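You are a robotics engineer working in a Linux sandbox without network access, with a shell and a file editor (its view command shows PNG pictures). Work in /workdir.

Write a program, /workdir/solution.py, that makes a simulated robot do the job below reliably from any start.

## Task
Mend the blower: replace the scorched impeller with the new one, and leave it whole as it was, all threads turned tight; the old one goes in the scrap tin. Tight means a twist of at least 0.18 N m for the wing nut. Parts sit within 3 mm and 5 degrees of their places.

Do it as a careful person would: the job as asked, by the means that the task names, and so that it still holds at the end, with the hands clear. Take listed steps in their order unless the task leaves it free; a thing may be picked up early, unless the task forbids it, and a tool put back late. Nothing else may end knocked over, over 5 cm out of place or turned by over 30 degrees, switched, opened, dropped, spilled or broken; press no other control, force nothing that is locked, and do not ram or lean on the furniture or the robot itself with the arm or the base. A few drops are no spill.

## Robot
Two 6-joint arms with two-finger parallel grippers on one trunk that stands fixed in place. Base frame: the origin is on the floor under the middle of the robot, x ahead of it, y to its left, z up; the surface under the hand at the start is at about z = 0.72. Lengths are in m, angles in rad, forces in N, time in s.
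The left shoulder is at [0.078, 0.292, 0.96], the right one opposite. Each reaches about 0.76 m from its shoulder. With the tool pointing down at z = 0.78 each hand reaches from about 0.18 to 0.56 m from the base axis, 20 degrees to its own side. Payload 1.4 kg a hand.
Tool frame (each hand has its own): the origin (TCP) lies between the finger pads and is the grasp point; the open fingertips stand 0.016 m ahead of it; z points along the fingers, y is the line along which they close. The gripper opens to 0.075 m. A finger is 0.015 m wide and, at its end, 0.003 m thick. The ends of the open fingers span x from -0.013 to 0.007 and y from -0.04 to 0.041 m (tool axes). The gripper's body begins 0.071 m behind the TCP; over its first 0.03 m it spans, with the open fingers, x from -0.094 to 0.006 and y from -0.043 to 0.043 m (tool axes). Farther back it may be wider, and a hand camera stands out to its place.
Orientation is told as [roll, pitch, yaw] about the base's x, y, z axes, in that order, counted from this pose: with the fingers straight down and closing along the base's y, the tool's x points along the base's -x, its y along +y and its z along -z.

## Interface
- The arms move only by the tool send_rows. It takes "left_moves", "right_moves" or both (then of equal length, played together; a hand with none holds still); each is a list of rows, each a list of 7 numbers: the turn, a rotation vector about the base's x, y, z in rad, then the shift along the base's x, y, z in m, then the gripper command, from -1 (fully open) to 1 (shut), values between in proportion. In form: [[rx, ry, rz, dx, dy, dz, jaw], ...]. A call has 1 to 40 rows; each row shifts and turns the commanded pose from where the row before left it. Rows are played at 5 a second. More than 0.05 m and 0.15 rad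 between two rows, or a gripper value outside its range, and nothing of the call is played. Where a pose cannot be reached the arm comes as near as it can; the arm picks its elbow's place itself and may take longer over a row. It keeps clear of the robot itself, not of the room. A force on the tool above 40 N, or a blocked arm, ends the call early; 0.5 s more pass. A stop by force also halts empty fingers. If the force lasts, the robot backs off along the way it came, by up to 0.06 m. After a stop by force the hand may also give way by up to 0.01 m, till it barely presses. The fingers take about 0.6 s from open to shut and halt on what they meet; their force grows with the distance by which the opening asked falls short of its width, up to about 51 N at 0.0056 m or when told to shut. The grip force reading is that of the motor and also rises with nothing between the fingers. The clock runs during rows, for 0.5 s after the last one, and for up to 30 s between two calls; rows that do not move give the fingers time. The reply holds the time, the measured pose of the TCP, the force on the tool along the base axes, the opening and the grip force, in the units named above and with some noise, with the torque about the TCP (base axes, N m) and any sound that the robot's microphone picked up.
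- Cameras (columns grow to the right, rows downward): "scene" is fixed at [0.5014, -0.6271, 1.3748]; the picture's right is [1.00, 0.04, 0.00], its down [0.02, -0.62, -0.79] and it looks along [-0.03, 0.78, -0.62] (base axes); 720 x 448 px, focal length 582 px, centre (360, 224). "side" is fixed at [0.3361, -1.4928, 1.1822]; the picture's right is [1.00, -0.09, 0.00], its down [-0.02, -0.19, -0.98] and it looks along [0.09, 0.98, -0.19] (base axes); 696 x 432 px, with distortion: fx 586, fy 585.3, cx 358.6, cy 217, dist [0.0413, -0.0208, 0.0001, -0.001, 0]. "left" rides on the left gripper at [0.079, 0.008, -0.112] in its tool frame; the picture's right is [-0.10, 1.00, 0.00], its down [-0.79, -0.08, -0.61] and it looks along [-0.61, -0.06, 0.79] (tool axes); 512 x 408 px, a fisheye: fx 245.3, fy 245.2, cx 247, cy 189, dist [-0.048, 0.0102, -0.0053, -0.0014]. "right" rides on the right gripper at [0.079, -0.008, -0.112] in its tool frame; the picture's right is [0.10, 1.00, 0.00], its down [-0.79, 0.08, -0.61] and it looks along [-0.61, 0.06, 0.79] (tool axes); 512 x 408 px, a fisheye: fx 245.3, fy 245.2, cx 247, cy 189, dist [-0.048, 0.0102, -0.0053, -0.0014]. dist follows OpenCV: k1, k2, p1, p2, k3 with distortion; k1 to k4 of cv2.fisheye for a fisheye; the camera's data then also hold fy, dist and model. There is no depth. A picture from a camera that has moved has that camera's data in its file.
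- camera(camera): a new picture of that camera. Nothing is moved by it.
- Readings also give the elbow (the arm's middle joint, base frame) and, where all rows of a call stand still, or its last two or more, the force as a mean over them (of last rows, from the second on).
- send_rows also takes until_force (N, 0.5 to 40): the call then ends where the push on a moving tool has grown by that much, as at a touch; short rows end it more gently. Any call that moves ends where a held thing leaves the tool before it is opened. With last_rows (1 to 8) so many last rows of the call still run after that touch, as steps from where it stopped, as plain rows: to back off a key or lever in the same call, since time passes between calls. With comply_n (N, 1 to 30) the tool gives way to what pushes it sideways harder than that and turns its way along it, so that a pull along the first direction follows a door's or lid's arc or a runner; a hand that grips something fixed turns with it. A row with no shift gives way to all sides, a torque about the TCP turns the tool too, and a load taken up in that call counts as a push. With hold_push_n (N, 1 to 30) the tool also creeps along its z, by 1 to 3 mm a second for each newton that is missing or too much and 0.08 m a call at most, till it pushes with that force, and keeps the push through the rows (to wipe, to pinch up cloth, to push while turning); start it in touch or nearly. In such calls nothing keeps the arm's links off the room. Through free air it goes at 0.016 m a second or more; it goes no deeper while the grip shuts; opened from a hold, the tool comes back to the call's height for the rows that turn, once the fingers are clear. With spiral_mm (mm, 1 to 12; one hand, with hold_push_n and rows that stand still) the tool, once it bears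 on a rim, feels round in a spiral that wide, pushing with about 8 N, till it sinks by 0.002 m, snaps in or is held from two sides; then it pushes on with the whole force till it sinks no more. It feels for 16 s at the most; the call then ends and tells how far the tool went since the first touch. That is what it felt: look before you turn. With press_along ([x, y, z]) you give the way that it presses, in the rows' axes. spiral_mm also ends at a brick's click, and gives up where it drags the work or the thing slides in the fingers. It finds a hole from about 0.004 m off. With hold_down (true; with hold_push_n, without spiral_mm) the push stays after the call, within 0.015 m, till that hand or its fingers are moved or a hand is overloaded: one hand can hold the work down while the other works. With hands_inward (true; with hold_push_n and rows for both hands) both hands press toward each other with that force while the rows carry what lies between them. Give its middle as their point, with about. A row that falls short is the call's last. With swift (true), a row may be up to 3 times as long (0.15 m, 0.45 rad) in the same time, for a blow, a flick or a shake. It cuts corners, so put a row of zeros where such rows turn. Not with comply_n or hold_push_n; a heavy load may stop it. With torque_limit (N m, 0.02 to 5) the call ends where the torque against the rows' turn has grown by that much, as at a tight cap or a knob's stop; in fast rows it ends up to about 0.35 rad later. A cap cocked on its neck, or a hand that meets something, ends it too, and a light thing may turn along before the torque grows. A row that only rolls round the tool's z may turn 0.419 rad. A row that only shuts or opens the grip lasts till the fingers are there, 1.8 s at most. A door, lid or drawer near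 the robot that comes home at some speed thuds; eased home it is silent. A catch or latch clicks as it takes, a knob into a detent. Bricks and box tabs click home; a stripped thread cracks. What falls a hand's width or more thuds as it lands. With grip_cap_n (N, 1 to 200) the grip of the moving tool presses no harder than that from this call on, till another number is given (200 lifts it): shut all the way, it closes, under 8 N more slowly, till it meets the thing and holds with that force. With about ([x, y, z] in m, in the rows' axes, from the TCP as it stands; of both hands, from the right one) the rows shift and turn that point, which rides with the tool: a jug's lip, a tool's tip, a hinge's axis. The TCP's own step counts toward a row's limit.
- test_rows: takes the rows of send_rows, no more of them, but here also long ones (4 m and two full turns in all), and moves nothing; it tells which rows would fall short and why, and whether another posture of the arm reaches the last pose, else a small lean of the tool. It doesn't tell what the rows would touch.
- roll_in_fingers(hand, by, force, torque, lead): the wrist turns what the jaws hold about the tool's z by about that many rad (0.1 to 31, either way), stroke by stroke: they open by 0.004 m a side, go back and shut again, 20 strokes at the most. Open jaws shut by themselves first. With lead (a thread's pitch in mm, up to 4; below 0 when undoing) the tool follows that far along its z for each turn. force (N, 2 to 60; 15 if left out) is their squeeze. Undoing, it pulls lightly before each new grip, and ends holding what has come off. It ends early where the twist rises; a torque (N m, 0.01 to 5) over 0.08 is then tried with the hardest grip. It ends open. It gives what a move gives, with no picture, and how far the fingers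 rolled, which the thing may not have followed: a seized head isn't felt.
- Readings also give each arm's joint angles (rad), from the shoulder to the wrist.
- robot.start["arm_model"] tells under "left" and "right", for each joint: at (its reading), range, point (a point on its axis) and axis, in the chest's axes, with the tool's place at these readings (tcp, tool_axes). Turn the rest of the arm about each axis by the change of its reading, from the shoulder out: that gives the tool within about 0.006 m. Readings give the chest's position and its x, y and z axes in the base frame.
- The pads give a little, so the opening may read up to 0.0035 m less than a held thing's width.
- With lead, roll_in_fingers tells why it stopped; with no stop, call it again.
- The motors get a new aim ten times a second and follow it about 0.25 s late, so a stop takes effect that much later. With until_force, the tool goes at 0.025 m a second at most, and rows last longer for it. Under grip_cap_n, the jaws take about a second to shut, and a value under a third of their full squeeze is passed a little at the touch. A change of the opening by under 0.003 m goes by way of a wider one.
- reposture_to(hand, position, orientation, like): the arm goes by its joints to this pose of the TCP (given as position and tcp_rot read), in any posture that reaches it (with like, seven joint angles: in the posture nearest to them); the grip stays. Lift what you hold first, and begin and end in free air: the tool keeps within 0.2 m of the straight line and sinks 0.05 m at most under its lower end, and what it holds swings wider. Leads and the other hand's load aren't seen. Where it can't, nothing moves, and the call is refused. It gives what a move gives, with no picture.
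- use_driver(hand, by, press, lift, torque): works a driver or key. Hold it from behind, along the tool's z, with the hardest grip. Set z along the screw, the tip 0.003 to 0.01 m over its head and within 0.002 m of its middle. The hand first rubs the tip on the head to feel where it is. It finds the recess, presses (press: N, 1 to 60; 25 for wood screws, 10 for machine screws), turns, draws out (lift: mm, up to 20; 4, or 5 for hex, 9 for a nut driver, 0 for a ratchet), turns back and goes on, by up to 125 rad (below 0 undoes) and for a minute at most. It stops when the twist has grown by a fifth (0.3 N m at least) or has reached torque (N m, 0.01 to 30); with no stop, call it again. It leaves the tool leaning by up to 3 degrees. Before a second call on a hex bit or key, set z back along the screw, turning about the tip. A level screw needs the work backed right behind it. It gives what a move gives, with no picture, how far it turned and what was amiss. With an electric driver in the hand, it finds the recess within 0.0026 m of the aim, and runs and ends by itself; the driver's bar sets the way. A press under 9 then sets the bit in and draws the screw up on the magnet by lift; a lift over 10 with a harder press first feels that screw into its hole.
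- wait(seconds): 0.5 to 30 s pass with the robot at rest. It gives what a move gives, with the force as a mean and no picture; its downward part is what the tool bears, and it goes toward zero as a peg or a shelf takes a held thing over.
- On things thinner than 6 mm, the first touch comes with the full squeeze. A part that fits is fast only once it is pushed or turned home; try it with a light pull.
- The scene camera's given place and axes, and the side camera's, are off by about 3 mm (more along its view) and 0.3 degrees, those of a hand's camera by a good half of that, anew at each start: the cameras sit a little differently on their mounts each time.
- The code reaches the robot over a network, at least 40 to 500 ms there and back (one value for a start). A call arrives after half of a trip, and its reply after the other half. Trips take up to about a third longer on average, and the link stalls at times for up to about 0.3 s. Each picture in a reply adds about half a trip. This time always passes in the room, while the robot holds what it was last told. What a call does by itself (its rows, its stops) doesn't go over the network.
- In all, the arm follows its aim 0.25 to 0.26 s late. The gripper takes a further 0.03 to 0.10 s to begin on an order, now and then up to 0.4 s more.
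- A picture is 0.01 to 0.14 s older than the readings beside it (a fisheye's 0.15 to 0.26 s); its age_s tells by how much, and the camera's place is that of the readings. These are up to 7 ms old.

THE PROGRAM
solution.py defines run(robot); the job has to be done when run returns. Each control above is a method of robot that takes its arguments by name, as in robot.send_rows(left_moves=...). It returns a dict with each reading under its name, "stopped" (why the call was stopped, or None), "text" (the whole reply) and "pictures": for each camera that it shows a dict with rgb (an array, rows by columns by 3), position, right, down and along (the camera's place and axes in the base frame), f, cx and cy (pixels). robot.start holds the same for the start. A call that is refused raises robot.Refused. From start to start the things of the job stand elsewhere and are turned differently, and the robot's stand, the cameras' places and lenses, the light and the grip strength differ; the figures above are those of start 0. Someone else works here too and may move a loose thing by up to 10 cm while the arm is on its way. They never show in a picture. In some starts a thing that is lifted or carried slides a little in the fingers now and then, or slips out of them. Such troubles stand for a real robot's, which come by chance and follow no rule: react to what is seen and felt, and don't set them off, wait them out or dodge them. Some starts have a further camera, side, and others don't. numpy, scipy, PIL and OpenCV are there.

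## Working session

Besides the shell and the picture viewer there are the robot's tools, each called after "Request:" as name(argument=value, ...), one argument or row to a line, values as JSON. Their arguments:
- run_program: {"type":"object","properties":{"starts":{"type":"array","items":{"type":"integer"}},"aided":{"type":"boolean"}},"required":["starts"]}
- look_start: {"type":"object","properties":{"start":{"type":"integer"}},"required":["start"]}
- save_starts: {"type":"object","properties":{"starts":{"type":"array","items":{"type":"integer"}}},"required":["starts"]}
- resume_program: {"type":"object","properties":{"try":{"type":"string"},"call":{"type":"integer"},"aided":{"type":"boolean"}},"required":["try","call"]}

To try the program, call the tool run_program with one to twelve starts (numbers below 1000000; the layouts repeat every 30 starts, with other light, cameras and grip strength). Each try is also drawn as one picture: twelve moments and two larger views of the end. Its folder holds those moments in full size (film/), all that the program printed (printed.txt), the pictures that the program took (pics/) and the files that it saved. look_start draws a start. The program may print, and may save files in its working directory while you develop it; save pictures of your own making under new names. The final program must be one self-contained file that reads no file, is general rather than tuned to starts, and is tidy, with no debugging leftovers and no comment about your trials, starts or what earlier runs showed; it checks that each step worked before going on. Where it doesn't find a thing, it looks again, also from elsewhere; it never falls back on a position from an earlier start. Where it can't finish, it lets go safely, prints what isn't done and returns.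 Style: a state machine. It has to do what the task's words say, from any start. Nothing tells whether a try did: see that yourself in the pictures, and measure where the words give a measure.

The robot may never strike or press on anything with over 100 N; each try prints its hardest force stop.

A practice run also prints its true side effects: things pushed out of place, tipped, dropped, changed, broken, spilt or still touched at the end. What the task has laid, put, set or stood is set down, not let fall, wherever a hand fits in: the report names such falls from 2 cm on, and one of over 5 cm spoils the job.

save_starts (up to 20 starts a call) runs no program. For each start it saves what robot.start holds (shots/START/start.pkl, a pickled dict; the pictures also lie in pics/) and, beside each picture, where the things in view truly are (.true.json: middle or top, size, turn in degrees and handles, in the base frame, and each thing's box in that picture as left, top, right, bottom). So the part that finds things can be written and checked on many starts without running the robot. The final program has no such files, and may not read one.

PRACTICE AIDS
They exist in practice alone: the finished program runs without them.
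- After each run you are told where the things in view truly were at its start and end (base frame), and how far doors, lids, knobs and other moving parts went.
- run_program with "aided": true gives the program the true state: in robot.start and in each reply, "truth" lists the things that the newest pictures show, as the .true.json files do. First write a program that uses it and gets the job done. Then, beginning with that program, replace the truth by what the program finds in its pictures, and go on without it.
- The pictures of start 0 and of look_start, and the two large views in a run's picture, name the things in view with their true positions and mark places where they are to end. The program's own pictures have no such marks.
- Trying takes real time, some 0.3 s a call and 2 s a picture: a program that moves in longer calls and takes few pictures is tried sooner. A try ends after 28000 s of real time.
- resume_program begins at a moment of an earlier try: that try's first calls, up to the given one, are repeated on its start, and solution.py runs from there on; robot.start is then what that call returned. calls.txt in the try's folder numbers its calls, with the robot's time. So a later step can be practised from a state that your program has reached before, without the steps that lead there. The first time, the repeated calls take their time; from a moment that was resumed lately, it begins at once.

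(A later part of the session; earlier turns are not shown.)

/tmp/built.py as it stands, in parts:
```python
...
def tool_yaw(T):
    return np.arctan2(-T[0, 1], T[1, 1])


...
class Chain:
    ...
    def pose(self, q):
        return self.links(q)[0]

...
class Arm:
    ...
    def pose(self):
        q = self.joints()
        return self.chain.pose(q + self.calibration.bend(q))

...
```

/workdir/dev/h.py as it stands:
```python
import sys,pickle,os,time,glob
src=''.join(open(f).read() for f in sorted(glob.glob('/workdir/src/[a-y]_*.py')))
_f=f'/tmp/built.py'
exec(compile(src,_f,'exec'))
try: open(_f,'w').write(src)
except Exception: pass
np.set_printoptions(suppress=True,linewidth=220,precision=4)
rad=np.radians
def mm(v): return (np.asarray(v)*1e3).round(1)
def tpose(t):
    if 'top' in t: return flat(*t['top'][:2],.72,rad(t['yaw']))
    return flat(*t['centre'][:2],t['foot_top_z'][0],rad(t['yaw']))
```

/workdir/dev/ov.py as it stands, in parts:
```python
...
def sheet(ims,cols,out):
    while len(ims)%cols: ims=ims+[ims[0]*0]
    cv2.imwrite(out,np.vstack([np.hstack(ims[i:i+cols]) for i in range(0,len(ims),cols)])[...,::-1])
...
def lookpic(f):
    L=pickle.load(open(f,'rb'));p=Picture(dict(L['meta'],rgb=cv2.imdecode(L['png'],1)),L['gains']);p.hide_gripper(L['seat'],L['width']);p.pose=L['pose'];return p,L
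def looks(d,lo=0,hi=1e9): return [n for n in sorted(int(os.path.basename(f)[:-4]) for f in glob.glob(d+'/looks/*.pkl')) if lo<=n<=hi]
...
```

```bash
cd /workdir; cat src/e_table.py src/f_eyes.py
```

```text
# ---------------------------------------------------------------- room on the table

TRAVEL = TABLE + 0.112
HAND = np.array([[x, side * y, z] for side in (-1, 1) for x, y, z in (
    (0, 30, 16), (-53, 40, -50), (-94, 0, -71), (-94, 43, -71), (-94, 43, -110), (-45, 43, -90), (100, 25, -100))]) / 1000


def copies(points, places, yaws):
    """Points turned by each of the yaws and moved to each of the places."""
    (x, y, z), cos, sin = points.T, np.cos(yaws)[:, None], np.sin(yaws)[:, None]
    return np.stack([cos * x - sin * y, sin * x + cos * y, z + 0 * cos], -1) + places[:, None]


class Table:
    """A map of the bare table top, with the leaflet that stands on it."""

    CELL = 0.005

    def __init__(self, pictures, blower):
        self.places, self.blower = level_grid([0.42, 0.25, TABLE], 0.6, self.CELL), blower
        bare = np.zeros(self.places.shape[:2], np.uint8)
        for picture in pictures:
            rgb, seen = picture.from_above(self.places)
            bare |= seen & (share(rgb, 'wood') > 0.5)
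        bare = cv2.morphologyEx(bare, cv2.MORPH_OPEN, disc(1))
        _, patches, sizes, _ = cv2.connectedComponentsWithStats(bare)
        if len(sizes) < 2:
            raise Trouble('there is no bare table in sight')
        bare = np.uint8(patches == 1 + sizes[1:, cv2.CC_STAT_AREA].argmax())
        top = cv2.fillConvexPoly(0 * bare, cv2.convexHull(cv2.findNonZero(bare)), 1)
        self.room, self.inland = (cv2.distanceTransform(free, cv2.DIST_L2, 5) * self.CELL for free in (bare, top))
        self.leaflet = Thing('leaflet', [Box(-0.15, 0.15, 0.21, 0.04, 'light')], 'grey', 2 * np.pi)
        self.leaflet.pose = self.leaflet_foot(np.float32(bare)) @ frame(rot([-0.47, 0, 0]), [0, 0.007, 0.113])

    def leaflet_foot(self, bare):
        """The pose of the leaflet's foot: a covered oblong with bare table before it and at its ends."""
        found = []
        for yaw in np.radians(np.arange(0, 360, 3)):
            x, y, _ = (level_grid([0, 0, 0], 0.27, self.CELL) @ rot(UP * yaw)).transpose(2, 0, 1)
            inside = (abs(x) < 0.205) & (abs(y) < 0.092)
            front, ends = (abs(x) < 0.205) & (abs(y + 0.11) < 0.01), (abs(abs(x) - 0.225) < 0.01) & (abs(y) < 0.092)
            kernel = np.float32(front / front.sum() + ends / ends.sum() - 4 * inside / inside.sum())
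            scores = cv2.filter2D(bare, -1, kernel, borderType=cv2.BORDER_CONSTANT)
            scores *= (self.places - self.blower.pose[:3, 3]) @ towards(yaw + np.pi / 2) > 0.15
            found.append((scores.max(), flat(*self.places.reshape(-1, 3)[scores.argmax()], yaw)))
        return max(found, key=lambda match: match[0])[1]

    def least(self, distances, places):
        """The least of a map's values over each row of places."""
        return sample(distances, (places - self.places[0, 0])[..., 1::-1] / self.CELL).min(-1)

    def hand_room(self, hands):
        """How well each row of points on a hand keeps clear of the leaflet and the blower."""
        leaflet, blower = (thing.distance(thing.pose, hands).min(-1) for thing in (self.leaflet, self.blower))
        return np.minimum(leaflet, 0.06) + np.minimum(blower, 0.03) + 2 * np.minimum(leaflet - 0.025, 0)

    def headroom(self, places):
        """How far a hand that travels over these places stays from the leaflet, measured from its axis."""
        return self.leaflet.distance(self.leaflet.pose, places * [1, 1, 0] + TRAVEL * UP)

    def spot_for(self, part, base, taken):
        """The best pose to set a part down in, clear of the (thing, pose) pairs that are taken."""
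        places = self.places[::2, ::2][self.room[::2, ::2] > 0.01]
        places = places[(abs(np.linalg.norm((places - base)[:, :2], axis=1) - 0.36) < 0.13) & (places[:, 0] > 0.22)]
        if not len(places):
            raise Trouble('there is no bare table in reach')
        rolls = np.tile([0, -0.4, 0.4, -0.8, 0.8, -1.2, 1.2], len(places))
        places = np.repeat(places, 7, 0)
        yaws = np.arctan2(places[:, 1] - base[1], places[:, 0] - base[0]) + rolls
        outline = np.array(list(product(np.linspace(-1, 1, 9), np.linspace(-1, 1, 5), [0]))) * np.maximum(part.half, 0.02)
        covered = copies(outline, places, yaws - part.grip.turn)
        room = np.min([self.least(self.room, covered)]
                      + [thing.distance(pose, covered).min(1) for thing, pose in taken], 0)
        hands = copies(carry(hand_at(part.grip.height * UP, 0, 0.2), HAND), places, yaws)
        offsets = places - self.blower.pose[:3, 3]
        way = places[:, None] - np.linspace(0, 0.7, 6)[:, None] * offsets[:, None]
        score = (3 * np.minimum(room, 0.03) + 2 * self.hand_room(hands) + np.minimum(self.headroom(way).min(1), 0.14)
                 + 0.3 * np.minimum(self.least(self.inland, covered), 0.08)
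                 - 0.04 * np.linalg.norm(offsets, axis=1) - 0.006 * abs(rolls))
        best = np.argmax(score - (room < 0.006))
        if room[best] < 0.006:
            raise Trouble(f'there is no room for the {part.name}')
        return flat(*places[best], yaws[best] - part.grip.turn)


# ---------------------------------------------------------------- keeping track of the things

class Eyes:
    """Finds and follows the things with the working hand's camera."""

    def __init__(self, arm):
        self.arm, self.calibration = arm, arm.calibration
        self.blower, self.tin, self.table = make_blower(), make_tin(), None
        self.nuts, self.guard, self.cover = [make_nut(1), make_nut(-1)], make_guard(), make_cover()
        self.old = make_impeller('scorched impeller', 'brown', 'any', None)
        self.new = make_impeller('new impeller', 'orange', 'orange', 0.018)
        self.new.state, self.new.pose = 'loose', None
        self.parts = [self.cover, self.guard, *self.nuts, self.old, self.new]
        self.aside = -0.17

    def held(self):
        return next((part for part in self.parts if part.state == 'held'), None)

    def where(self, thing):
        """A thing's pose in the base frame."""
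        if thing.state == 'fitted':
            return self.blower.pose @ thing.pose
        return self.arm.camera() @ thing.pose if thing.state == 'held' else thing.pose

    def set_height(self, part, height):
        """Moves a part along the line of sight to the height at which it was felt."""
        pose, camera = self.where(part), self.arm.camera()
        ray = (pose - camera)[:3, 3]
        pose = shift(*ray * (height - pose[2, 3]) / ray[2]) @ pose
        part.pose = inv(camera) @ pose if part.state == 'held' else pose

    def look(self):
        """A picture; a part in the hand is measured in it and then masked."""
        picture, part = self.arm.look(), self.held()
        if part and part not in self.nuts:
            self.follow(picture, part)
        for shape in part.shapes if part else ():
            picture.hide(carry(part.pose, shape.corners))
        return picture

    def follow(self, picture, part):
        """Measures a part in the hand; its distance from the camera is left alone unless it has slid."""
        fitter, spread = EdgeFit(picture, part.shapes), doubt(0.03, 0.04, 0.002, 0.002)
        ray = inv(part.pose)[:3, 3] / norm(part.pose[:3, 3])
        spread[3:, 3:] -= np.outer(ray, ray) * 0.999 * 0.002 ** 2
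        fit = fitter.fit(part.pose, spread, 0)
        if fit.good < 0.5 * fit.seen or norm((fit.pose - part.pose)[:3, 3]) > 0.003:
            slid = fitter.fit(part.pose, doubt(0.1, 0.05, 0.005, 0.005), 24)
            fit = slid if slid.good > 1.15 * fit.good else fit
        if fit.good > max(20, 0.3 * fit.seen):
            part.pose = fit.pose

    def see_blower(self, picture=None, reach=30):
        """Corrects the arm's calibration by a view of the blower; returns whether it was seen."""
        picture = picture or self.look()
        shapes = self.blower.shapes + [Placed(part.pose, shape, mute=part is not self.cover)
                                       for part in self.parts if part.state == 'fitted' for shape in part.shapes]
        seen = self.calibration.observe(EdgeFit(picture, shapes), reach)
        picture.pose, self.blower.pose = self.arm.camera(), self.calibration.blower
        return seen

    def hover(self, point, height, roll=0.0, lean=0.2):
        pose = hand_at([*point[:2], TABLE + height], self.arm.bearing(point) + roll, lean)
        return self.arm.nearest(shift(*-0.02 * towards(self.arm.bearing(point))) @ pose)

    def sweep(self, radius=0.25, roll=0.0):
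        """Pictures of the whole table from above, from other places than the last time."""
        pictures = []
        for bearing in np.radians([-25, -45, -5, 15, 40, 65]) + self.aside:
            point = self.arm.base + radius * towards(bearing) + (TABLE + 0.25 + 0.1 * radius) * UP
            self.arm.travel(hand_at(point, bearing + roll, 0 if roll else 0.28 - 0.12 * bearing), point[2] - 0.01)
            pictures.append(self.look())
            if self.blower.pose is not None and abs(self.arm.bearing(self.blower.pose[:3, 3]) - bearing) < 0.6:
                self.see_blower(pictures[-1])
        self.aside = 0 if self.aside else -0.17
        return pictures

    def confirm(self, picture, thing, pose):
        """A thing's pose by its edges, from a rough one, and the share of them that bears it out."""
        spread = doubt(0.01, 0.1, 0.01, 0.001) if thing is self.tin else doubt(0.08, 0.1, 0.005, 0.004)
        starts = [pose, pose @ flat(0, 0, 0, np.pi / 2)] if thing is self.tin else [pose]
        fitter = EdgeFit(picture, thing.shapes)
        fit = max((fitter.fit(inv(picture.pose) @ start, spread, 10, 0.05) for start in starts), key=lambda f: f.good)
        return fit.good / fit.seen * (fit.good > 15), picture.pose @ fit.pose

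    def sightings(self, picture, thing, middle, reach):
        """Poses of a thing near a middle that its colour and its edges bear out, as (score, pose)."""
        found = []
        for score, pose in search(picture, thing, middle, reach):
            if thing in self.nuts:
                others = [other for other in self.parts if other is not thing and other.state == 'loose']
                if score > 0.6 and all(other.pose is None or other.distance(other.pose, pose[:3, 3]) > 0.004
                                       for other in others):
                    found.append((score, pose))
            elif score > 0.4:
                borne, pose = self.confirm(picture, thing, pose)
                if borne > 0.33:
                    found.append((score * borne, pose))
        return sorted(found, key=lambda match: -match[0])

    def candidates(self, pictures, thing, farthest, level=0.0):
        """Where the thing may stand, anywhere on the table, the likeliest first."""
        middles = level_grid([0.45, 0.2, TABLE + level], 0.44, 0.22).reshape(-1, 3)
        middles = middles[(np.linalg.norm((middles - self.arm.base)[:, :2], axis=1) < farthest) & (middles[:, 0] > 0.1)]
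        found = []
        for picture, middle in product(pictures, middles):
            if picture.from_above(level_grid(middle, 0.1, 0.05))[1].any():
                found += self.sightings(picture, thing, middle, 0.12)
        poses = [pose for _, pose in sorted(found, key=lambda match: -match[0])
                 if apart(pose, shift(*self.arm.base)) < farthest]
        return [pose for i, pose in enumerate(poses) if all(apart(pose, other) > 0.05 for other in poses[:i])]

    def find_blower(self):
        """Finds the blower and calibrates the arm by views of it from several sides."""
        before, self.blower.pose = self.blower.pose, None
        for pose in self.candidates(self.sweep(), self.blower, 0.66)[:3]:
            pose = pose if before is None else self.blower.same_way(pose, before)
            self.calibration.place_blower(flat(*pose[:2, 3], TABLE, heading(pose)), 0.015, 0.1)
            seen = 0
            for view in ((0.2, 0, 0.1), (0.16, 0, 0.3), (0.13, -1.3, 0.2), (0.13, 1.3, 0.2), (0.12, 0, 0)):
                self.arm.travel(self.hover(self.calibration.blower[:3, 3], *view), TABLE + (0.12 if seen else 0.26))
                seen += self.see_blower(reach=60 if seen < 2 else 30)
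                if not seen:
                    break
            if seen >= 3:
                return
        self.blower.pose = before
        raise Trouble('the blower was not found')

    def find(self, thing):
        """Measures a thing from where the hand is; returns how far it is from where it was taken to be."""
        before, picture = self.where(thing), self.look()
        if thing.state == 'fitted':
            self.see_blower(picture)
            return apart(self.where(thing), before)
        middle = [*before[:2, 3], TABLE] if thing is self.tin else before[:3, 3]
        for reach in (0.02, 0.13):
            for _, pose in self.sightings(picture, thing, np.array(middle), reach):
                thing.pose = thing.same_way(pose, before)
                return apart(thing.pose, before)
        raise Trouble(f'the {thing.name} is not where it was')

    def survey(self):
        """Maps the table, and finds the tin and the loose parts that are still needed."""
        pictures = self.sweep()
        for roll in (-1.3, 1.3):
            self.arm.travel(self.hover(self.blower.pose[:3, 3], 0.24, roll, 0.1), TABLE + 0.24)
            pictures.append(self.look())
            self.see_blower(pictures[-1])
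        self.table = Table(pictures, self.blower)
        for thing, farthest in ((self.tin, 0.88), (self.new, 0.7)):
            if thing.state == 'loose':
                thing.pose = next(iter(self.candidates(pictures, thing, farthest)), None)
                if thing.pose is None:
                    raise Trouble(f'the {thing.name} was not found')
        for part in self.parts:
            part.spot = None
        for part in (self.cover, self.guard, *self.nuts):
            if part.state == 'fitted':
                self.spot_for(part)

    def spot_for(self, part):
        """The place on the table that is kept for a part."""
        if part.spot is None:
            others = [other for other in self.parts if other is not part]
            taken = [(other, other.pose) for other in others if other.state == 'loose']
            taken += [(other, other.spot) for other in others if other.spot is not None]
            part.spot = self.table.spot_for(part, self.arm.base, taken + [(self.blower, self.blower.pose)])
        return part.spot
```

```bash
cd /workdir; cat src/g_hand.py src/h_job.py
```

```text
# ---------------------------------------------------------------- handling parts

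TIP_CORNER = np.array([0.005, 0, 0.016])
PECKS = [(0, 0), (0, 0)] + [(radius * np.cos(angle), radius * np.sin(angle)) for radius in (0.0022, 0.004)
                            for angle in np.radians([0, 180, 60, 240, 120, 300])]


class Hand:
    """Picks parts up, sets them down and fits them."""

    def __init__(self, arm, eyes):
        self.arm, self.eyes = arm, eyes

    def travel(self, goal):
        """Goes to a goal over the things on the table, and round the leaflet."""
        part, table = self.eyes.held(), self.eyes.table
        height, here = TRAVEL + (part.grip.height if part else 0), self.arm.pose()
        if table and apart(here, goal) > 0.15:
            way = here[:3, 3] + np.linspace(0.25, 0.75, 5)[:, None] * (goal - here)[:3, 3]
            room = table.headroom(way)
            if room.min() < 0.13:
                point = way[room.argmin()] - (0.15 - room.min()) * towards(heading(table.leaflet.pose) + np.pi / 2)
                turn = self.arm.bearing(point) - self.arm.bearing(goal[:3, 3])
                via = turned(frame(goal[:3, :3], [*point[:2], height + 0.016]), point, turn)
                self.arm.travel(self.arm.nearest(via), height)
        self.arm.travel(goal, height)

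    def feel_cover(self):
        """Touches the cover, which tells where the fingertips are in the camera's view."""
        arm, eyes = self.arm, self.eyes
        corners = [np.array([x, y, 0.074]) for x in (-0.055, 0.055) for y in (-0.03, 0.03)]
        corner = min(corners, key=lambda corner: norm(carry(eyes.blower.pose, corner) - arm.base))
        arm.follow([0.02])
        for height in (0.03, 0.012):
            point = carry(eyes.blower.pose, corner)
            goal = hand_at(point, arm.bearing(point), 0.3)
            self.travel(above(goal, height))
            eyes.see_blower()
        met = arm.descend(goal)
        if met is None or met > 0.008:
            raise Trouble('the cover was not felt where it was seen')
        eyes.see_blower()
        arm.calibration.feel(TIP_CORNER, 0.074)
        arm.go(above(goal, 0.03), learn=False)

    def easiest(self, poses):
        """Of several poses of the tool, the one in reach with the most room and the least roll."""
        poses = [pose for pose in poses if self.arm.reaches(pose) and self.arm.reaches(above(pose, 0.03), 0)]
        if not poses:
            return None
        room = self.eyes.table.hand_room(np.array([carry(pose, HAND) for pose in poses]))
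        return poses[np.argmax(room - 0.01 * abs(np.array([self.arm.roll(pose) for pose in poses])))]

    def grip_for(self, part, leans):
        pose = self.eyes.where(part)
        if slant(pose) < 0.09:
            pose = levelled(pose)
        for lean in leans:
            grip = hand_at(part.grip.height * UP, part.grip.turn, lean)
            goal = self.easiest([alike @ grip for alike in part.alike(pose)])
            if goal is not None:
                return goal
        raise Trouble(f'the {part.name} is out of reach')

    def approach(self, part, leans):
        """Brings the open fingers just above a part, following it if it has moved; returns the grip's pose."""
        self.arm.follow([part.grip.opening])
        height = 0.06
        for _ in range(6):
            self.travel(self.arm.nearest(above(self.grip_for(part, leans), height)))
            moved = self.eyes.find(part)
            goal = self.grip_for(part, leans)
            if height < 0.03 and moved < 0.005 and abs(wrap(tool_yaw(goal) - tool_yaw(self.arm.pose()))) < 0.2:
                return goal
            height = 0.06 if moved > 0.015 else 0.021
        raise Trouble(f'the {part.name} could not be followed')

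    def pick(self, part, leans=(0.2, 0.35, 0.5)):
        arm, grip = self.arm, part.grip
        goal = self.approach(part, leans)
        arm.go(above(goal, 0.014), step=0.01, learn=False)
        arm.settle(above(goal, 0.014), 0.001)
        if grip.ledge is not None:
            gap = carry(goal, TIP_CORNER)[2] - self.eyes.where(part)[2, 3] - grip.ledge
            met = arm.descend(above(goal, -gap))
            if met is None or met > 0.008:
                raise Trouble(f'the {part.name} was not felt where it was seen')
            goal = above(goal, met)
            if part.state == 'loose':
                part.pose = above(part.pose, met)
        level = self.eyes.where(part)[2, 3]
        arm.go(goal, step=0.008, learn=False)
        if norm(arm.miss()) > 0.006:
            raise Trouble(f'the fingers met something at the {part.name}')
        arm.settle(goal)
        if self.eyes.find(part) > 0.005:
            raise Trouble(f'the {part.name} has moved')
        if part.state == 'loose':
            self.eyes.set_height(part, level)
        arm.follow([0.0], grip_cap_n=45)
        if abs(arm.read('width') - grip.width) > 0.003:
            raise Trouble(f'the grip on the {part.name} missed')
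        self.take_over(part)
        self.lift(part, 0.045)

    def take_over(self, part):
        """Notes that a part now moves with the hand, midway between the fingers."""
        local = inv(self.arm.pose()) @ self.eyes.where(part)
        local[1, 3] -= carry(local, part.grip.height * UP)[1]
        part.state, part.pose, self.width = 'held', inv(self.arm.calibration.seat) @ local, self.arm.read('width')

    def holds(self):
        return abs(self.arm.read('width') - self.width) < 0.004

    def lift(self, part, height):
        self.arm.go(self.arm.nearest(above(self.arm.pose(), height)), step=0.008, learn=False)
        if not self.holds() or self.arm.miss()[2] < -0.012:
            raise Trouble(f'the {part.name} did not come along')
        self.eyes.look()

    def holding(self, part, pose):
        """The tool's pose that puts the held part in this one."""
        return pose @ inv(self.arm.calibration.seat @ part.pose)

    def putting(self, part, pose):
        """The tool's pose that puts the held part in this pose, the same way round if that is feasible."""
        goals = [self.holding(part, alike) for alike in part.alike(pose)]
        goal = self.easiest(goals[:1] if part.period > 1 else goals)
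        goal = self.easiest(goals) if goal is None else goal
        if goal is None:
            raise Trouble(f'the place for the {part.name} is out of reach')
        return goal

    def let_go(self, part, wider=0.02):
        """Eases the push on a held part that rests on something, and opens the fingers."""
        arm = self.arm
        here = arm.pose()
        arm.follow([here, here])
        part.state, part.pose = 'loose', self.eyes.where(part)
        arm.follow([min(arm.read('width') + wider, 0.075)])

    def set_down(self, part):
        arm, spot = self.arm, self.eyes.spot_for(part)
        self.travel(above(self.putting(part, spot), 0.04))
        self.eyes.look()
        met = arm.descend(self.putting(part, spot), 0.02)
        if met is None or met > 0.01 or not self.holds():
            raise Trouble(f'the {part.name} did not come to rest on the table')
        self.let_go(part)
        arm.go(above(arm.pose(), 0.06), step=0.02, learn=False)

    def over_tin(self, part):
        """The tool's pose that rests the held part in the tin, tilted as little as the arm's reach allows."""
        middle = self.eyes.tin.pose[:3, 3]
        bearing = self.arm.bearing(middle)
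        upright = self.holding(part, np.eye(4))
        sideways = flat(0, 0, 0, bearing - np.pi / 2 - tool_yaw(upright))
        for inset, tilt in product((0.012, 0.024), np.arange(0.2, 0.86, 0.05)):
            pose = frame(rot(-tilt * towards(bearing + np.pi / 2)), middle - inset * tilt / 0.7 * towards(bearing))
            pose = pose @ sideways
            goal = self.holding(part, above(pose, TABLE + 0.004 - carry(pose, part.corners)[:, 2].min()))
            if self.arm.reaches(goal, 0.012) and self.arm.reaches(above(goal, 0.05)):
                return goal
        raise Trouble('the scrap tin is out of reach')

    def scrap(self, part):
        arm = self.arm
        for _ in range(3):
            self.travel(above(self.over_tin(part), 0.05))
            if self.eyes.find(self.eyes.tin) < 0.015:
                break
        goal = self.over_tin(part)
        arm.go(above(goal, 0.04), step=0.015, learn=False)
        met = arm.descend(goal, 0.03)
        if met is None or met > 0.018 or not self.holds():
            raise Trouble(f'the {part.name} did not come to rest in the tin')
        self.let_go(part, 0.016)
        part.pose = flat(*part.pose[:2, 3], TABLE + 0.004, 0)
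        arm.go(shift(*-0.04 * arm.pose()[:3, 2] + 0.02 * UP) @ arm.pose(), step=0.015, learn=False)

    def fit(self, part):
        """Lowers a held part into its place on the blower, trying beside it where it does not go in."""
        arm, eyes = self.arm, self.eyes
        clear = 0.03 if part is eyes.new else 0.019
        self.travel(above(self.putting(part, eyes.blower.pose @ part.home), clear + 0.025))
        if not eyes.see_blower():
            raise Trouble('the blower is not where it was')
        for x, y in PECKS:
            for step in (0.012, 0.004):
                goal = self.putting(part, eyes.blower.pose @ shift(y, x, 0) @ part.home)
                arm.go(above(goal, clear), step=step, learn=False)
                if step > 0.01:
                    eyes.see_blower()
            arm.settle(above(goal, clear))
            arm.link.heard = ''
            met = arm.descend(goal)
            if part is eyes.new and met is not None and met < 0.008:
                arm.go(above(goal, met - 0.016), step=0.004, learn=False)
                met = arm.pose()[2, 3] - goal[2, 3] if 'snap' in arm.link.heard else None
            elif part is eyes.new and met is not None and met < 0.022:
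                eyes.set_height(part, eyes.blower.pose[2, 3] + SHAFT_TOP)
            if not self.holds():
                raise Trouble(f'the {part.name} slipped')
            if met is not None and met < 0.0045:
                self.let_go(part)
                arm.go(arm.nearest(above(arm.pose(), 0.05)), step=0.015, learn=False)
                return
            arm.go(above(arm.pose(), 0.015), step=0.008, learn=False)
        raise Trouble(f'the {part.name} does not go into its place')


# ---------------------------------------------------------------- turning wing nuts

class Spanner:
    """Turns wing nuts stroke by stroke; a nut's pose keeps count of its height and of its wings' way."""

    OPEN, TIGHT = 0.046, 0.45

    def __init__(self, arm, eyes, hand):
        self.arm, self.eyes, self.hand = arm, eyes, hand
        self.trim = 0.0

    def stroke_for(self, nut):
        """The longest stroke, and the hand's lean for it, that the arm reaches at a nut's stud."""
        foot = (self.eyes.blower.pose @ nut.home)[:3, 3]
        for span, lean in ((np.pi, 0.3), (np.pi / 2, 0.3), (np.pi / 2, 0.4), (np.pi / 2, 0.5)):
            if all(self.arm.reaches(hand_at(foot + z * UP, self.arm.bearing(foot) + side * (span / 2 + 0.06), lean), 0.008)
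                   for side in (-1, 1) for z in (0, 0.02)):
                return span, lean
        raise Trouble('a wing nut is out of reach')

    def swing(self, nut, angle, rise, step, **options):
        """Turns the hand about a nut's stud; returns whether a torque limit stopped it."""
        stud, start = (self.eyes.blower.pose @ nut.home)[:3, 3], self.arm.goal
        poses = [above(turned(start, stud, angle * s), rise * s) for s in easing(abs(angle) / step)]
        return self.arm.follow(poses, swift=step > 0.15, **options)

    def grip_pose(self, nut, way):
        span, lean = self.stroke_for(nut)
        pose = self.eyes.where(nut)
        first = self.arm.bearing(pose[:3, 3]) - way * (span / 2 + 0.06)
        tips = max(nut.home[2, 3] + nut.grip.height, nut.pose[2, 3] + 0.0014) + self.trim
        return hand_at(carry(self.eyes.blower.pose, [*nut.home[:2, 3], tips]),
                       first + way * (way * (heading(pose) - first) % span), lean)

    def grip(self, nut, way):
        """Takes hold of a nut on its stud, by its boss or by its wing tips, for a stroke that way."""
        arm = self.arm
        for _ in range(6):
            goal, here = self.grip_pose(nut, way), arm.pose()
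            arm.follow([here, self.OPEN])
            if apart(goal, here) > 0.015:
                for height in (0.05, 0.022):
                    self.hand.travel(arm.nearest(above(self.grip_pose(nut, way), height)))
                    if not self.eyes.see_blower() and height > 0.03:
                        raise Trouble('the blower is not where it was')
                arm.go(above(self.grip_pose(nut, way), 0.004), step=0.008, learn=False)
            else:
                arm.follow([above(here, 0.002), above(here, 0.004)])
                self.swing(nut, arm.roll(goal) - arm.roll(here), goal[2, 3] - here[2, 3], 0.3)
            self.eyes.see_blower()
            goal = self.grip_pose(nut, way)
            arm.go(goal, step=0.004, learn=False)
            arm.settle(goal)
            arm.follow([0.0], grip_cap_n=45)
            width = arm.read('width')
            if abs(width - nut.grip.width) < 0.003 or abs(width - 0.033) < 0.004:
                wings = tool_yaw(arm.pose()) + (np.pi / 2 if width > 0.02 else 0)
                nut.pose = flat(*nut.pose[:3, 3], wings - heading(self.eyes.blower.pose))
                return
            self.trim = np.clip(self.trim + (0.0008 if width > nut.grip.width else -0.0008), -0.0025, 0.0025)
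        raise Trouble('the fingers find no hold on a wing nut')

    def turn(self, nut, angle, step=0.13, **options):
        """Turns a gripped nut; returns whether a torque limit stopped it."""
        before = self.arm.roll(self.arm.pose())
        stopped = self.swing(nut, angle, angle / (2 * np.pi) * PITCH, step, **options)
        if nut.state == 'fitted':
            angle = self.arm.roll(self.arm.pose()) - before
            nut.pose = nut.pose @ flat(0, 0, angle / (2 * np.pi) * PITCH, angle)
            nut.pose[2, 3] = np.clip(nut.pose[2, 3], nut.home[2, 3], FREE_NUT)
        return stopped

    def room(self, nut, way):
        """How far the hand can still turn that way."""
        return self.stroke_for(nut)[0] / 2 - way * self.arm.roll(self.arm.goal)

    def comes_free(self):
        """Tries a gripped nut with a light pull."""
        here = self.arm.pose()
        self.arm.go(above(here, 0.01), step=0.005, learn=False)
        if self.arm.pose()[2, 3] - here[2, 3] > 0.005:
            return True
        self.arm.follow([here, here])
        return False

    def undo(self, nut):
        """Unscrews a nut and lifts it off."""
        for _ in range(int(9 * 2 * np.pi / self.stroke_for(nut)[0])):
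            self.grip(nut, 1)
            self.turn(nut, self.room(nut, 1), 0.13 if nut.pose[2, 3] < nut.home[2, 3] + 0.0003 else 0.3)
            if nut.pose[2, 3] > FREE_NUT - 0.0007:
                on_stud = nut.pose
                self.hand.take_over(nut)
                if self.comes_free():
                    self.hand.lift(nut, 0.02)
                    return
                nut.state, nut.pose = 'fitted', on_stud
        raise Trouble('a wing nut does not come off')

    def start(self, nut):
        """Sets a held nut on its stud and turns it till the thread takes."""
        arm, eyes, span = self.arm, self.eyes, self.stroke_for(nut)[0]

        def on_stud(x=0.0, y=0.0):
            stud = carry(eyes.blower.pose, [*nut.home[:2, 3], FREE_NUT])
            yaw = arm.bearing(stud) + span / 2
            upright = self.hand.holding(nut, np.eye(4))
            return flat(*stud, yaw) @ flat(x, y, 0, -tool_yaw(upright)) @ upright

        self.hand.travel(arm.nearest(above(on_stud(), 0.035)))
        if not eyes.see_blower():
            raise Trouble('the blower is not where it was')
        for x, y in PECKS:
            arm.go(above(on_stud(x, y), 0.011), step=0.01, learn=False)
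            eyes.see_blower()
            goal = on_stud(x, y)
            arm.go(above(goal, 0.006), step=0.004, learn=False)
            arm.settle(above(goal, 0.006))
            met = arm.descend(goal, 0.009)
            if met is not None and -0.003 < met < 0.004:
                arm.follow([above(goal, min(met, 0.001) - 0.004)] * 2)
                self.turn(nut, -span)
                if not self.comes_free():
                    wings = heading(eyes.where(nut)) - heading(eyes.blower.pose)
                    nut.state, nut.pose = 'fitted', flat(*nut.home[:2, 3], FREE_NUT - span / (2 * np.pi) * PITCH, wings)
                    return
                self.swing(nut, span, 0.002, 0.3)
            else:
                arm.go(above(arm.pose(), 0.012), step=0.006, learn=False)
            if not self.hand.holds():
                raise Trouble('a wing nut slipped')
        raise Trouble('a wing nut does not take its thread')

    def tighten(self, nut):
        """Screws a nut down till the twist shows that it is tight."""
        arm = self.arm
        for _ in range(int(9 * 2 * np.pi / self.stroke_for(nut)[0])):
            self.grip(nut, -1)
            if self.turn(nut, -self.room(nut, -1), torque_limit=0.2):
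                while abs(arm.read('moment')[2]) < self.TIGHT and self.room(nut, -1) > 0:
                    self.turn(nut, -0.12)
            if abs(arm.read('moment')[2]) >= self.TIGHT:
                here = arm.pose()
                arm.follow([here, here, self.OPEN])
                arm.go(arm.nearest(above(here, 0.04)), step=0.015, learn=False)
                return
        raise Trouble('a wing nut does not get tight')


# ---------------------------------------------------------------- the job

class Job:
    """The state machine; each state is a method that returns the next one, and trouble leads to `recover`."""

    TRIES = 5

    def __init__(self, robot):
        self.link = Link(robot)
        self.arm = Arm(self.link, 'left')
        self.eyes = eyes = Eyes(self.arm)
        self.hand = Hand(self.arm, eyes)
        self.spanner = Spanner(self.arm, eyes, self.hand)
        stack = [eyes.cover, eyes.guard, *eyes.nuts]
        self.steps = ([(part, 'on the table') for part in stack[::-1]] + [(eyes.old, 'in the tin')]
                      + [(part, 'on the blower') for part in [eyes.new] + stack])
        self.state, self.failures = self.make_room, 0

    def run(self):
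        while self.state:
            self.advance()

    def advance(self):
        try:
            self.state = self.state()
        except Trouble as trouble:
            print(f'Trouble: {trouble}.')
            self.failures += 1
            self.state = self.recover if self.failures < self.TRIES else self.give_up

    def make_room(self):
        idle = Arm(self.link, 'right')
        idle.go(hand_at(idle.base + [0.16, 0, TABLE + 0.245], 0, 0))
        return self.calibrate

    def calibrate(self):
        self.eyes.find_blower()
        if self.eyes.guard.state == 'fitted':
            self.hand.feel_cover()
        return self.survey

    def survey(self):
        self.eyes.survey()
        return self.take

    def take(self):
        part, place = self.steps[0]
        if part not in self.eyes.nuts:
            self.hand.pick(part)
        elif part.state == 'loose':
            self.hand.pick(part, [self.spanner.stroke_for(part)[1]])
        elif place == 'on the table':
            self.spanner.undo(part)
        return self.deliver

    def deliver(self):
        part, place = self.steps[0]
        if place == 'on the table':
            self.hand.set_down(part)
        elif place == 'in the tin':
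            self.hand.scrap(part)
        elif part in self.eyes.nuts:
            if part.state == 'held':
                self.spanner.start(part)
            self.spanner.tighten(part)
        else:
            self.hand.fit(part)
        return self.check

    def check(self):
        (part, place), eyes = self.steps[0], self.eyes
        if place == 'on the table':
            eyes.find(part)
        elif place == 'in the tin':
            eyes.find(part)
            if eyes.tin.distance(eyes.tin.pose, part.pose[:3, 3]) > 0:
                raise Trouble(f'the {part.name} lies beside the tin')
            part.state = 'scrapped'
        elif part not in eyes.nuts:
            eyes.find(part)
            print('CHECK', mm(log6(inv(eyes.blower.pose @ part.home) @ part.pose)))
            part.state, part.pose = 'fitted', part.home
        self.steps, self.failures = self.steps[1:], 0
        return self.take if self.steps else self.finish

    def recover(self):
        arm, eyes, part = self.arm, self.eyes, self.steps[0][0]
        if part.state == 'held' and self.hand.holds():
            arm.go(arm.nearest(above(arm.pose(), 0.03)), step=0.01, learn=False)
            self.hand.set_down(part)
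            return self.take
        here = arm.pose()
        arm.follow([here, min(arm.read('width') + 0.03, 0.075)])
        arm.go(arm.nearest(above(here, max(0.02, TRAVEL - here[2, 3]))), step=0.015, learn=False)
        if eyes.table is None:
            return self.calibrate if eyes.blower.pose is None else self.survey
        if part.state == 'held':
            part.state, part.pose = 'loose', flat(*eyes.where(part)[:2, 3], TABLE, heading(eyes.where(part)))
        for roll in (0, -1, 1):
            self.hand.travel(eyes.hover(here[:3, 3], 0.14, roll))
            eyes.see_blower()
        return self.take

    def finish(self):
        here = self.arm.pose()
        self.arm.travel(hand_at(self.arm.base + [0.22, 0, TABLE + 0.27], 0, 0), TRAVEL + 0.03)

    def give_up(self):
        for part, place in self.steps:
            print(f'Not done: the {part.name} is not {place}.')


def run(robot):
    Job(robot).run()
```

```bash
cd /workdir; cat dev/w.py dev/sub.py dev/lg.sh dev/ov.py dev/common.py; ls runs | tail -40; nproc; free -g; df -h . | tail -1
```

```text
# dev wrapper: logging, checkpoints, resume
from h import *
import h,traceback,functools
G={'n':0,'truth':[],'job':None}
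def out(*a): print(f"[{G['n']} {G['job'].link.readings['time_s']:.0f}]",*a)
def tr(name): return [t for t in G['truth'] if t['name']==name]
NAMES={'fan cover':'blue fan cover','new impeller':'impeller'}
def wrapm(cls,name,after):
    f=getattr(cls,name)
    @functools.wraps(f)
    def g(self,*a,**k):
        r=f(self,*a,**k)
        try: after(self,r,*a,**k)
        except Exception: traceback.print_exc(file=sys.stdout)
        return r
    setattr(cls,name,g)
def called(link,r,name,**k):
    G['n']+=1
    if 'truth' in r and name=='camera': G['truth']=r['truth']
    x=[l for l in r['text'].split('\n') if l.strip() and not l.startswith(('left_','right_','chest','time','left joints','right joints'))]
    if name!='camera' and (x or r['stopped']): out('   >',[y[:110] for y in x] or r['stopped'],'M',r['left_moment'],'w',r['left_width'])
    if 'grip_cap_n' in k: out('   grip',r['left_width'],r['left_grip_force'],'miss',mm(G['job'].arm.miss()),'tipB',tipB())
    if name=='camera':
        p=r['pictures']['left'];G['last']=({a:b for a,b in p.items() if a!='rgb'},np.asarray(p['rgb']))
def tipB():
    j=G['job']
    return mm(carry(inv(j.arm.calibration.blower)@j.arm.pose(),TIP))
def trueB():
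    if 'B' not in G:
        t=tr('blue fan cover')
        if not t: return None
        G['B']=flat(*t[0]['centre'][:2],.72,rad(t[0]['yaw']))
    j=G['job'];B=G['B']
    return B if np.cos(heading(B)-heading(j.arm.calibration.blower))>0 else B@flat(0,0,0,np.pi)
def versus(part):
    j=G['job'];B=trueB();ts=tr(NAMES.get(part.name,part.name))
    if B is None or not ts or part.pose is None: return ''
    E=inv(j.arm.calibration.blower)@j.eyes.where(part);Ts=[(inv(B)@tpose(t),t) for t in ts];T,t=min(Ts,key=lambda x:apart(x[0],E))
    return f"true {mm(T[:3,3])} yaw {np.degrees(heading(T)):.0f} tilt {t.get('tilt')} err {mm((E-T)[:3,3])} {np.degrees(wrap(heading(E)-heading(T),part.period)):.0f}deg slant {np.degrees(slant(E)):.1f}"
def looked(e,p):
    part=e.held();meta,rgb=G['last'];d=os.path.join('looks');os.makedirs(d,exist_ok=True)
    pickle.dump(dict(meta=meta,png=cv2.imencode('.png',rgb)[1],gains=e.arm.link.gains,pose=p.pose,tool=e.arm.pose(),seat=e.calibration.seat,width=e.arm.read('width'),B=e.calibration.blower,truth=G['truth'],parts=[(x.name,x.state,x.pose) for x in e.parts+[e.tin]]),open(f"{d}/{G['n']}.pkl",'wb'))
    if part: L=e.calibration.seat@part.pose;out('   held',part.name,'grip pt',mm(carry(L,part.grip.height*UP)),'ytilt',np.degrees(L[1,2]).round(1),versus(part))
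wrapm(Link,'call',called);wrapm(Eyes,'look',looked)
wrapm(Eyes,'find',lambda e,r,t:out('   find',t.name,t.state,mm(r),versus(t)))
wrapm(Arm,'descend',lambda a,r,*x:out('   met',None if r is None else mm(r),'miss',mm(a.miss()),'F',a.read('contact_force')))
wrapm(Spanner,'comes_free',lambda s,r:out('   free',r))
wrapm(Spanner,'turn',lambda s,r,nut,angle,*a,**k:out('   turn',round(np.degrees(angle)),r,'z',mm(nut.pose[2,3]) if nut.state=='fitted' else '','Mz',s.arm.read('moment')[2],'miss',mm(s.arm.miss()),'w',s.arm.read('width'),'trim',mm(s.trim)))
wrapm(Eyes,'survey',lambda e,r:[out('   spot',p.name,mm(p.spot[:2,3]),round(np.degrees(heading(p.spot)))) for p in e.parts if p.spot is not None])
_obs=Calibration.observe
def observe(c,fitter,reach):
    j=G['job'];t0=tipB();f=fitter.fit
    def spy(e,sp,*a,**k):
        fitter.res=f(e,sp,*a,**k);r=log6(inv(e)@fitter.res.pose);fitter.chi=r@np.linalg.solve(sp,r);return fitter.res
    fitter.fit=spy;ok=_obs(c,fitter,reach);d=tipB()-t0
    if not ok or abs(d).max()>2 or fitter.chi>25: out('   see',ok,int(fitter.res.good),fitter.res.seen,'chi',round(fitter.chi),'tip',tipB(),'corr',d.round(1))
    return ok
Calibration.observe=observe
_feel=Calibration.feel
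def feel(c,*a): t0=tipB();_feel(c,*a);out('   feel corr',(tipB()-t0).round(1),'seat',mm(c.state[c.SEAT]))
Calibration.feel=feel
Link.__getstate__=lambda s:{k:v for k,v in s.__dict__.items() if k!='robot'}
def play(robot,resume=None,until=None,prepare=None):
    sys.stdout=open('out.txt','w',1)
    if resume:
        job,g=pickle.load(open(resume,'rb'));G.update(g);job.link.robot=robot
        if 'left_position' in robot.start: job.link.readings=robot.start
    else: job=Job(robot)
    G['job']=job
    if prepare: prepare(job)
    try:
        while job.state:
            s=job.state.__name__;out(s.upper(),*((job.steps[0][0].name,job.steps[0][1]) if job.steps else ()),len(job.steps))
            os.makedirs('ck',exist_ok=True);pickle.dump((job,{k:v for k,v in G.items() if k in('n','B','truth')}),open(f"ck/{G['n']}.pkl",'wb'))
            if until and until(job): break
            job.advance()
    except Exception: traceback.print_exc(file=sys.stdout)
    out('END cpu',round(time.process_time()))
_send=Arm.send
def send(a,rows,**o):
    q0=a.joints();c=a.commanded.copy();goal=a.goal.copy();way=a.way.copy();tr_=a.trail.copy()
    try: return _send(a,rows,**o)
    finally:
        if a.hand=='left':
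            with open('sends.pkl','ab') as f: pickle.dump(dict(n=G['n'],who=[x.name for x in traceback.extract_stack()[-5:-1]],rows=len(rows),q0=q0,c=c,q=a.joints(),goal=goal,pose=a.pose(),way=way,trail=tr_,F=a.read('contact_force'),M=a.read('moment'),w=a.read('width'),g=a.read('grip_force')),f)
Arm.send=send
def sub(p,*pairs):
    p='/workdir/'+p;s=open(p).read()
    for a,b in pairs:
        assert s.count(a)==1,(p,a,s.count(a));s=s.replace(a,b)
    open(p,'w').write(s)
#!/bin/bash
# brief log of a run folder
grep -v -E 'turn -?(1[78].|9.|8.) False|grip 0\.0(1[23]|3[123])|find .* fitted| CHECK | spot ' $1/out.txt | sed -e 's/ tilt / t/; s/   */ /g; s/ on the / /; s/\[ /[/g; s/ \]/]/g' | cut -c1-${2:-140}
from h import *
def overlay(p,T,shapes,z=3,box=None,cols=None):
    """p picture, T pose of shapes in camera axes"""
    f=EdgeFit(p,shapes);pts,at,nr,cs=f.edges(T)
    if box is None:
        c=(at.min(0)+at.max(0))/2;h=max(40,(at.max(0)-at.min(0)).max()/2+12);box=(c[0]-h,c[1]-h,2*h)
    x0,y0,s=box;k=z/s
    M=np.array([[k,0,(-x0+.5)*k-.5],[0,k,(-y0+.5)*k-.5]]);im=cv2.warpAffine(np.clip(p.rgb*(.6+.4*p.mask[...,None]),0,255).astype(np.uint8),M,(z,z),flags=cv2.INTER_CUBIC)
    for a in at: cv2.circle(im,tuple(int(v) for v in np.round(M@[*a,1])),1,(0,255,0),-1)
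    return im
def sheet(ims,cols,out):
    while len(ims)%cols: ims=ims+[ims[0]*0]
    cv2.imwrite(out,np.vstack([np.hstack(ims[i:i+cols]) for i in range(0,len(ims),cols)])[...,::-1])
def plane(p,T,z,reach,size):
    g=level_grid([0,0,z],reach,2*reach/(size-1));rgb,seen=p.from_above(carry(T,g.reshape(-1,3)).reshape(g.shape));return np.clip(rgb,0,255).astype(np.uint8)[::-1,::-1].copy()
def lookpic(f):
    L=pickle.load(open(f,'rb'));p=Picture(dict(L['meta'],rgb=cv2.imdecode(L['png'],1)),L['gains']);p.hide_gripper(L['seat'],L['width']);p.pose=L['pose'];return p,L
def looks(d,lo=0,hi=1e9): return [n for n in sorted(int(os.path.basename(f)[:-4]) for f in glob.glob(d+'/looks/*.pkl')) if lo<=n<=hi]
def blower_view(f,size=500,box=None):
    p,L=lookpic(f);parts={'fan cover':make_cover(),'finger guard':make_guard(),'wing nut':make_nut(1),'scorched impeller':make_impeller('o','brown','any',None),'new impeller':make_impeller('o','orange','orange',None)};sh=make_blower().shapes
    for n,st,T in L['parts']:
        if st=='fitted': sh=sh+[Placed(T,s,mute=n!='fan cover') for s in parts[n].shapes]
        if st=='held':
            for s in parts[n].shapes: p.hide(carry(T,s.corners))
    return overlay(p,inv(L['tool']@L['seat'])@L['B'],sh,size,box)
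import pickle,json,glob,numpy as np
def load(i):
    s=pickle.load(open(f'/workdir/shots/{i}/start.pkl','rb'))
    th={}
    for f in sorted(glob.glob(f'/workdir/shots/{i}/pics/*.true.json')):
        for t in json.load(open(f))['things']:
            th.setdefault(t['name'],t)
    return s,th
007_start0
008_start0
009_start0
009_start8
010_start8
011_start8
012_start1
012_start8
013_start8
014_start8
015_start8
016_start8
017_start0
017_start1
017_start10
017_start11
017_start2
017_start3
017_start4
017_start5
017_start6
017_start7
017_start8
017_start9
018_start0
018_start6
018_start8
019_start3
019_start6
019_start8
020_start12
020_start13
020_start14
020_start15
020_start16
020_start17
020_start18
020_start19
020_start20
020_start21
2
               total        used        free      shared  buff/cache   available
Mem:               3           0           3           0           0           3
Swap:              0           0           0
/dev/vda        252G  3.6G   78G   5% /
```

```bash
cd /workdir/dev; cat h.py; ls ../runs/020_start15 ../runs/020_start15/film; ./lg.sh ../runs/020_start15 | tail -32; python -c "
from ov import *
d='../runs/020_start15'
L=looks(d)[-14:]
ims=[]
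for n in L[-6:]:
    p,l=lookpic(f'{d}/looks/{n}.pkl');print(n,p.pose[:3,3].round(3),l['tool'][:3,3].round(3),round(np.degrees(tool_yaw(l['tool']))));ims.append(np.clip(p.rgb,0,255).astype(np.uint8))
sheet(ims,3,'/tmp/a.png')
"
```

```text
import sys,pickle,os,time,glob
src=''.join(open(f).read() for f in sorted(glob.glob('/workdir/src/[a-y]_*.py')))
_f=f'/tmp/built.py'
exec(compile(src,_f,'exec'))
try: open(_f,'w').write(src)
except Exception: pass
np.set_printoptions(suppress=True,linewidth=220,precision=4)
rad=np.radians
def mm(v): return (np.asarray(v)*1e3).round(1)
def tpose(t):
    if 'top' in t: return flat(*t['top'][:2],.72,rad(t['yaw']))
    return flat(*t['centre'][:2],t['foot_top_z'][0],rad(t['yaw']))
../runs/020_start15:
calls.txt
ck
film
film.png
looks
out.txt
pics
printed.txt
sends.pkl
solution.py

../runs/020_start15/film:
00_0s.png
01_54s.png
02_91s.png
03_153s.png
04_236s.png
05_365s.png
06_502s.png
07_687s.png
08_851s.png
09_1048s.png
10_1227s.png
11_1484s.png
[755 1328] turn -7 False z 76.6 Mz 0.09 miss [0.7 -0.2 -0.5] w 0.0123 trim 0.8
[756 1330] turn -7 False z 76.6 Mz 0.07 miss [-0.2 -1.9 -0.4] w 0.0123 trim 0.8
[757 1331] turn -7 False z 76.5 Mz 0.01 miss [1. -0.5 -0.6] w 0.0123 trim 0.8
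[758 1333] turn -7 False z 76.5 Mz 0.05 miss [1.2 -0.5 -0.5] w 0.0123 trim 0.8
[759 1334] turn -7 False z 76.5 Mz 0.07 miss [0.7 -0.6 -0.6] w 0.0123 trim 0.8
[783 1380] > ['stopped in row 9 (left hand): the torque grew by the amount asked; the commanded pose is now the measured one'] M [-0.05, -0.
[783 1380] turn -180 True z 76.0 Mz -0.06 miss [0. 0. 0.] w 0.0124 trim 0.8
[784 1382] turn -7 False z 76.0 Mz 0.31 miss [-0.1 0.4 0.5] w 0.0125 trim 0.8
[785 1383] turn -7 False z 76.0 Mz 0.46 miss [-0. 0.4 0.5] w 0.0125 trim 0.8
[787 1387] TAKE wing nut blower 1
Trouble: the wing nut is not where it was.
[790 1392] RECOVER wing nut blower 1
[794 1401] see True 167 247 chi 10 tip [188.6 -15.4 137.9] corr [3. -2.9 -1.5]
[796 1405] see True 177 285 chi 6 tip [190.5 -17.7 137.2] corr [2.1 -2.2 -0.7]
[798 1410] see True 173 228 chi 8 tip [191.1 -15.8 137.8] corr [2.7 -2. -0.4]
[798 1410] TAKE wing nut blower 1
Trouble: the wing nut is not where it was.
[801 1414] RECOVER wing nut blower 1
[805 1423] see True 172 246 chi 5 tip [186.7 -16.8 136.5] corr [2.2 -1.6 -1.2]
[809 1432] see True 193 251 chi 4 tip [189.7 -17.4 137.8] corr [2.2 -0.9 -0.6]
[809 1432] TAKE wing nut blower 1
Trouble: the wing nut is not where it was.
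[812 1437] RECOVER wing nut blower 1
[820 1454] see True 191 248 chi 3 tip [191.2 -19.8 137.5] corr [2.1 -0.5 -0.4]
[820 1454] TAKE wing nut blower 1
Trouble: the wing nut is not where it was.
[823 1460] RECOVER wing nut blower 1
[831 1478] TAKE wing nut blower 1
Trouble: the wing nut is not where it was.
[834 1483] GIVE_UP wing nut blower 1
Not done: the wing nut is not blower.
[834 1483] END cpu 46
820 [0.108 0.119 0.974] [0.211 0.129 0.876] 9
823 [0.133 0.049 0.884] [0.226 0.114 0.797] 38
827 [0.148 0.212 0.974] [0.213 0.13  0.877] -48
829 [0.25  0.23  0.973] [0.214 0.131 0.876] -106
831 [0.106 0.12  0.974] [0.21  0.129 0.876] 9
834 [0.136 0.049 0.884] [0.229 0.114 0.797] 38
```

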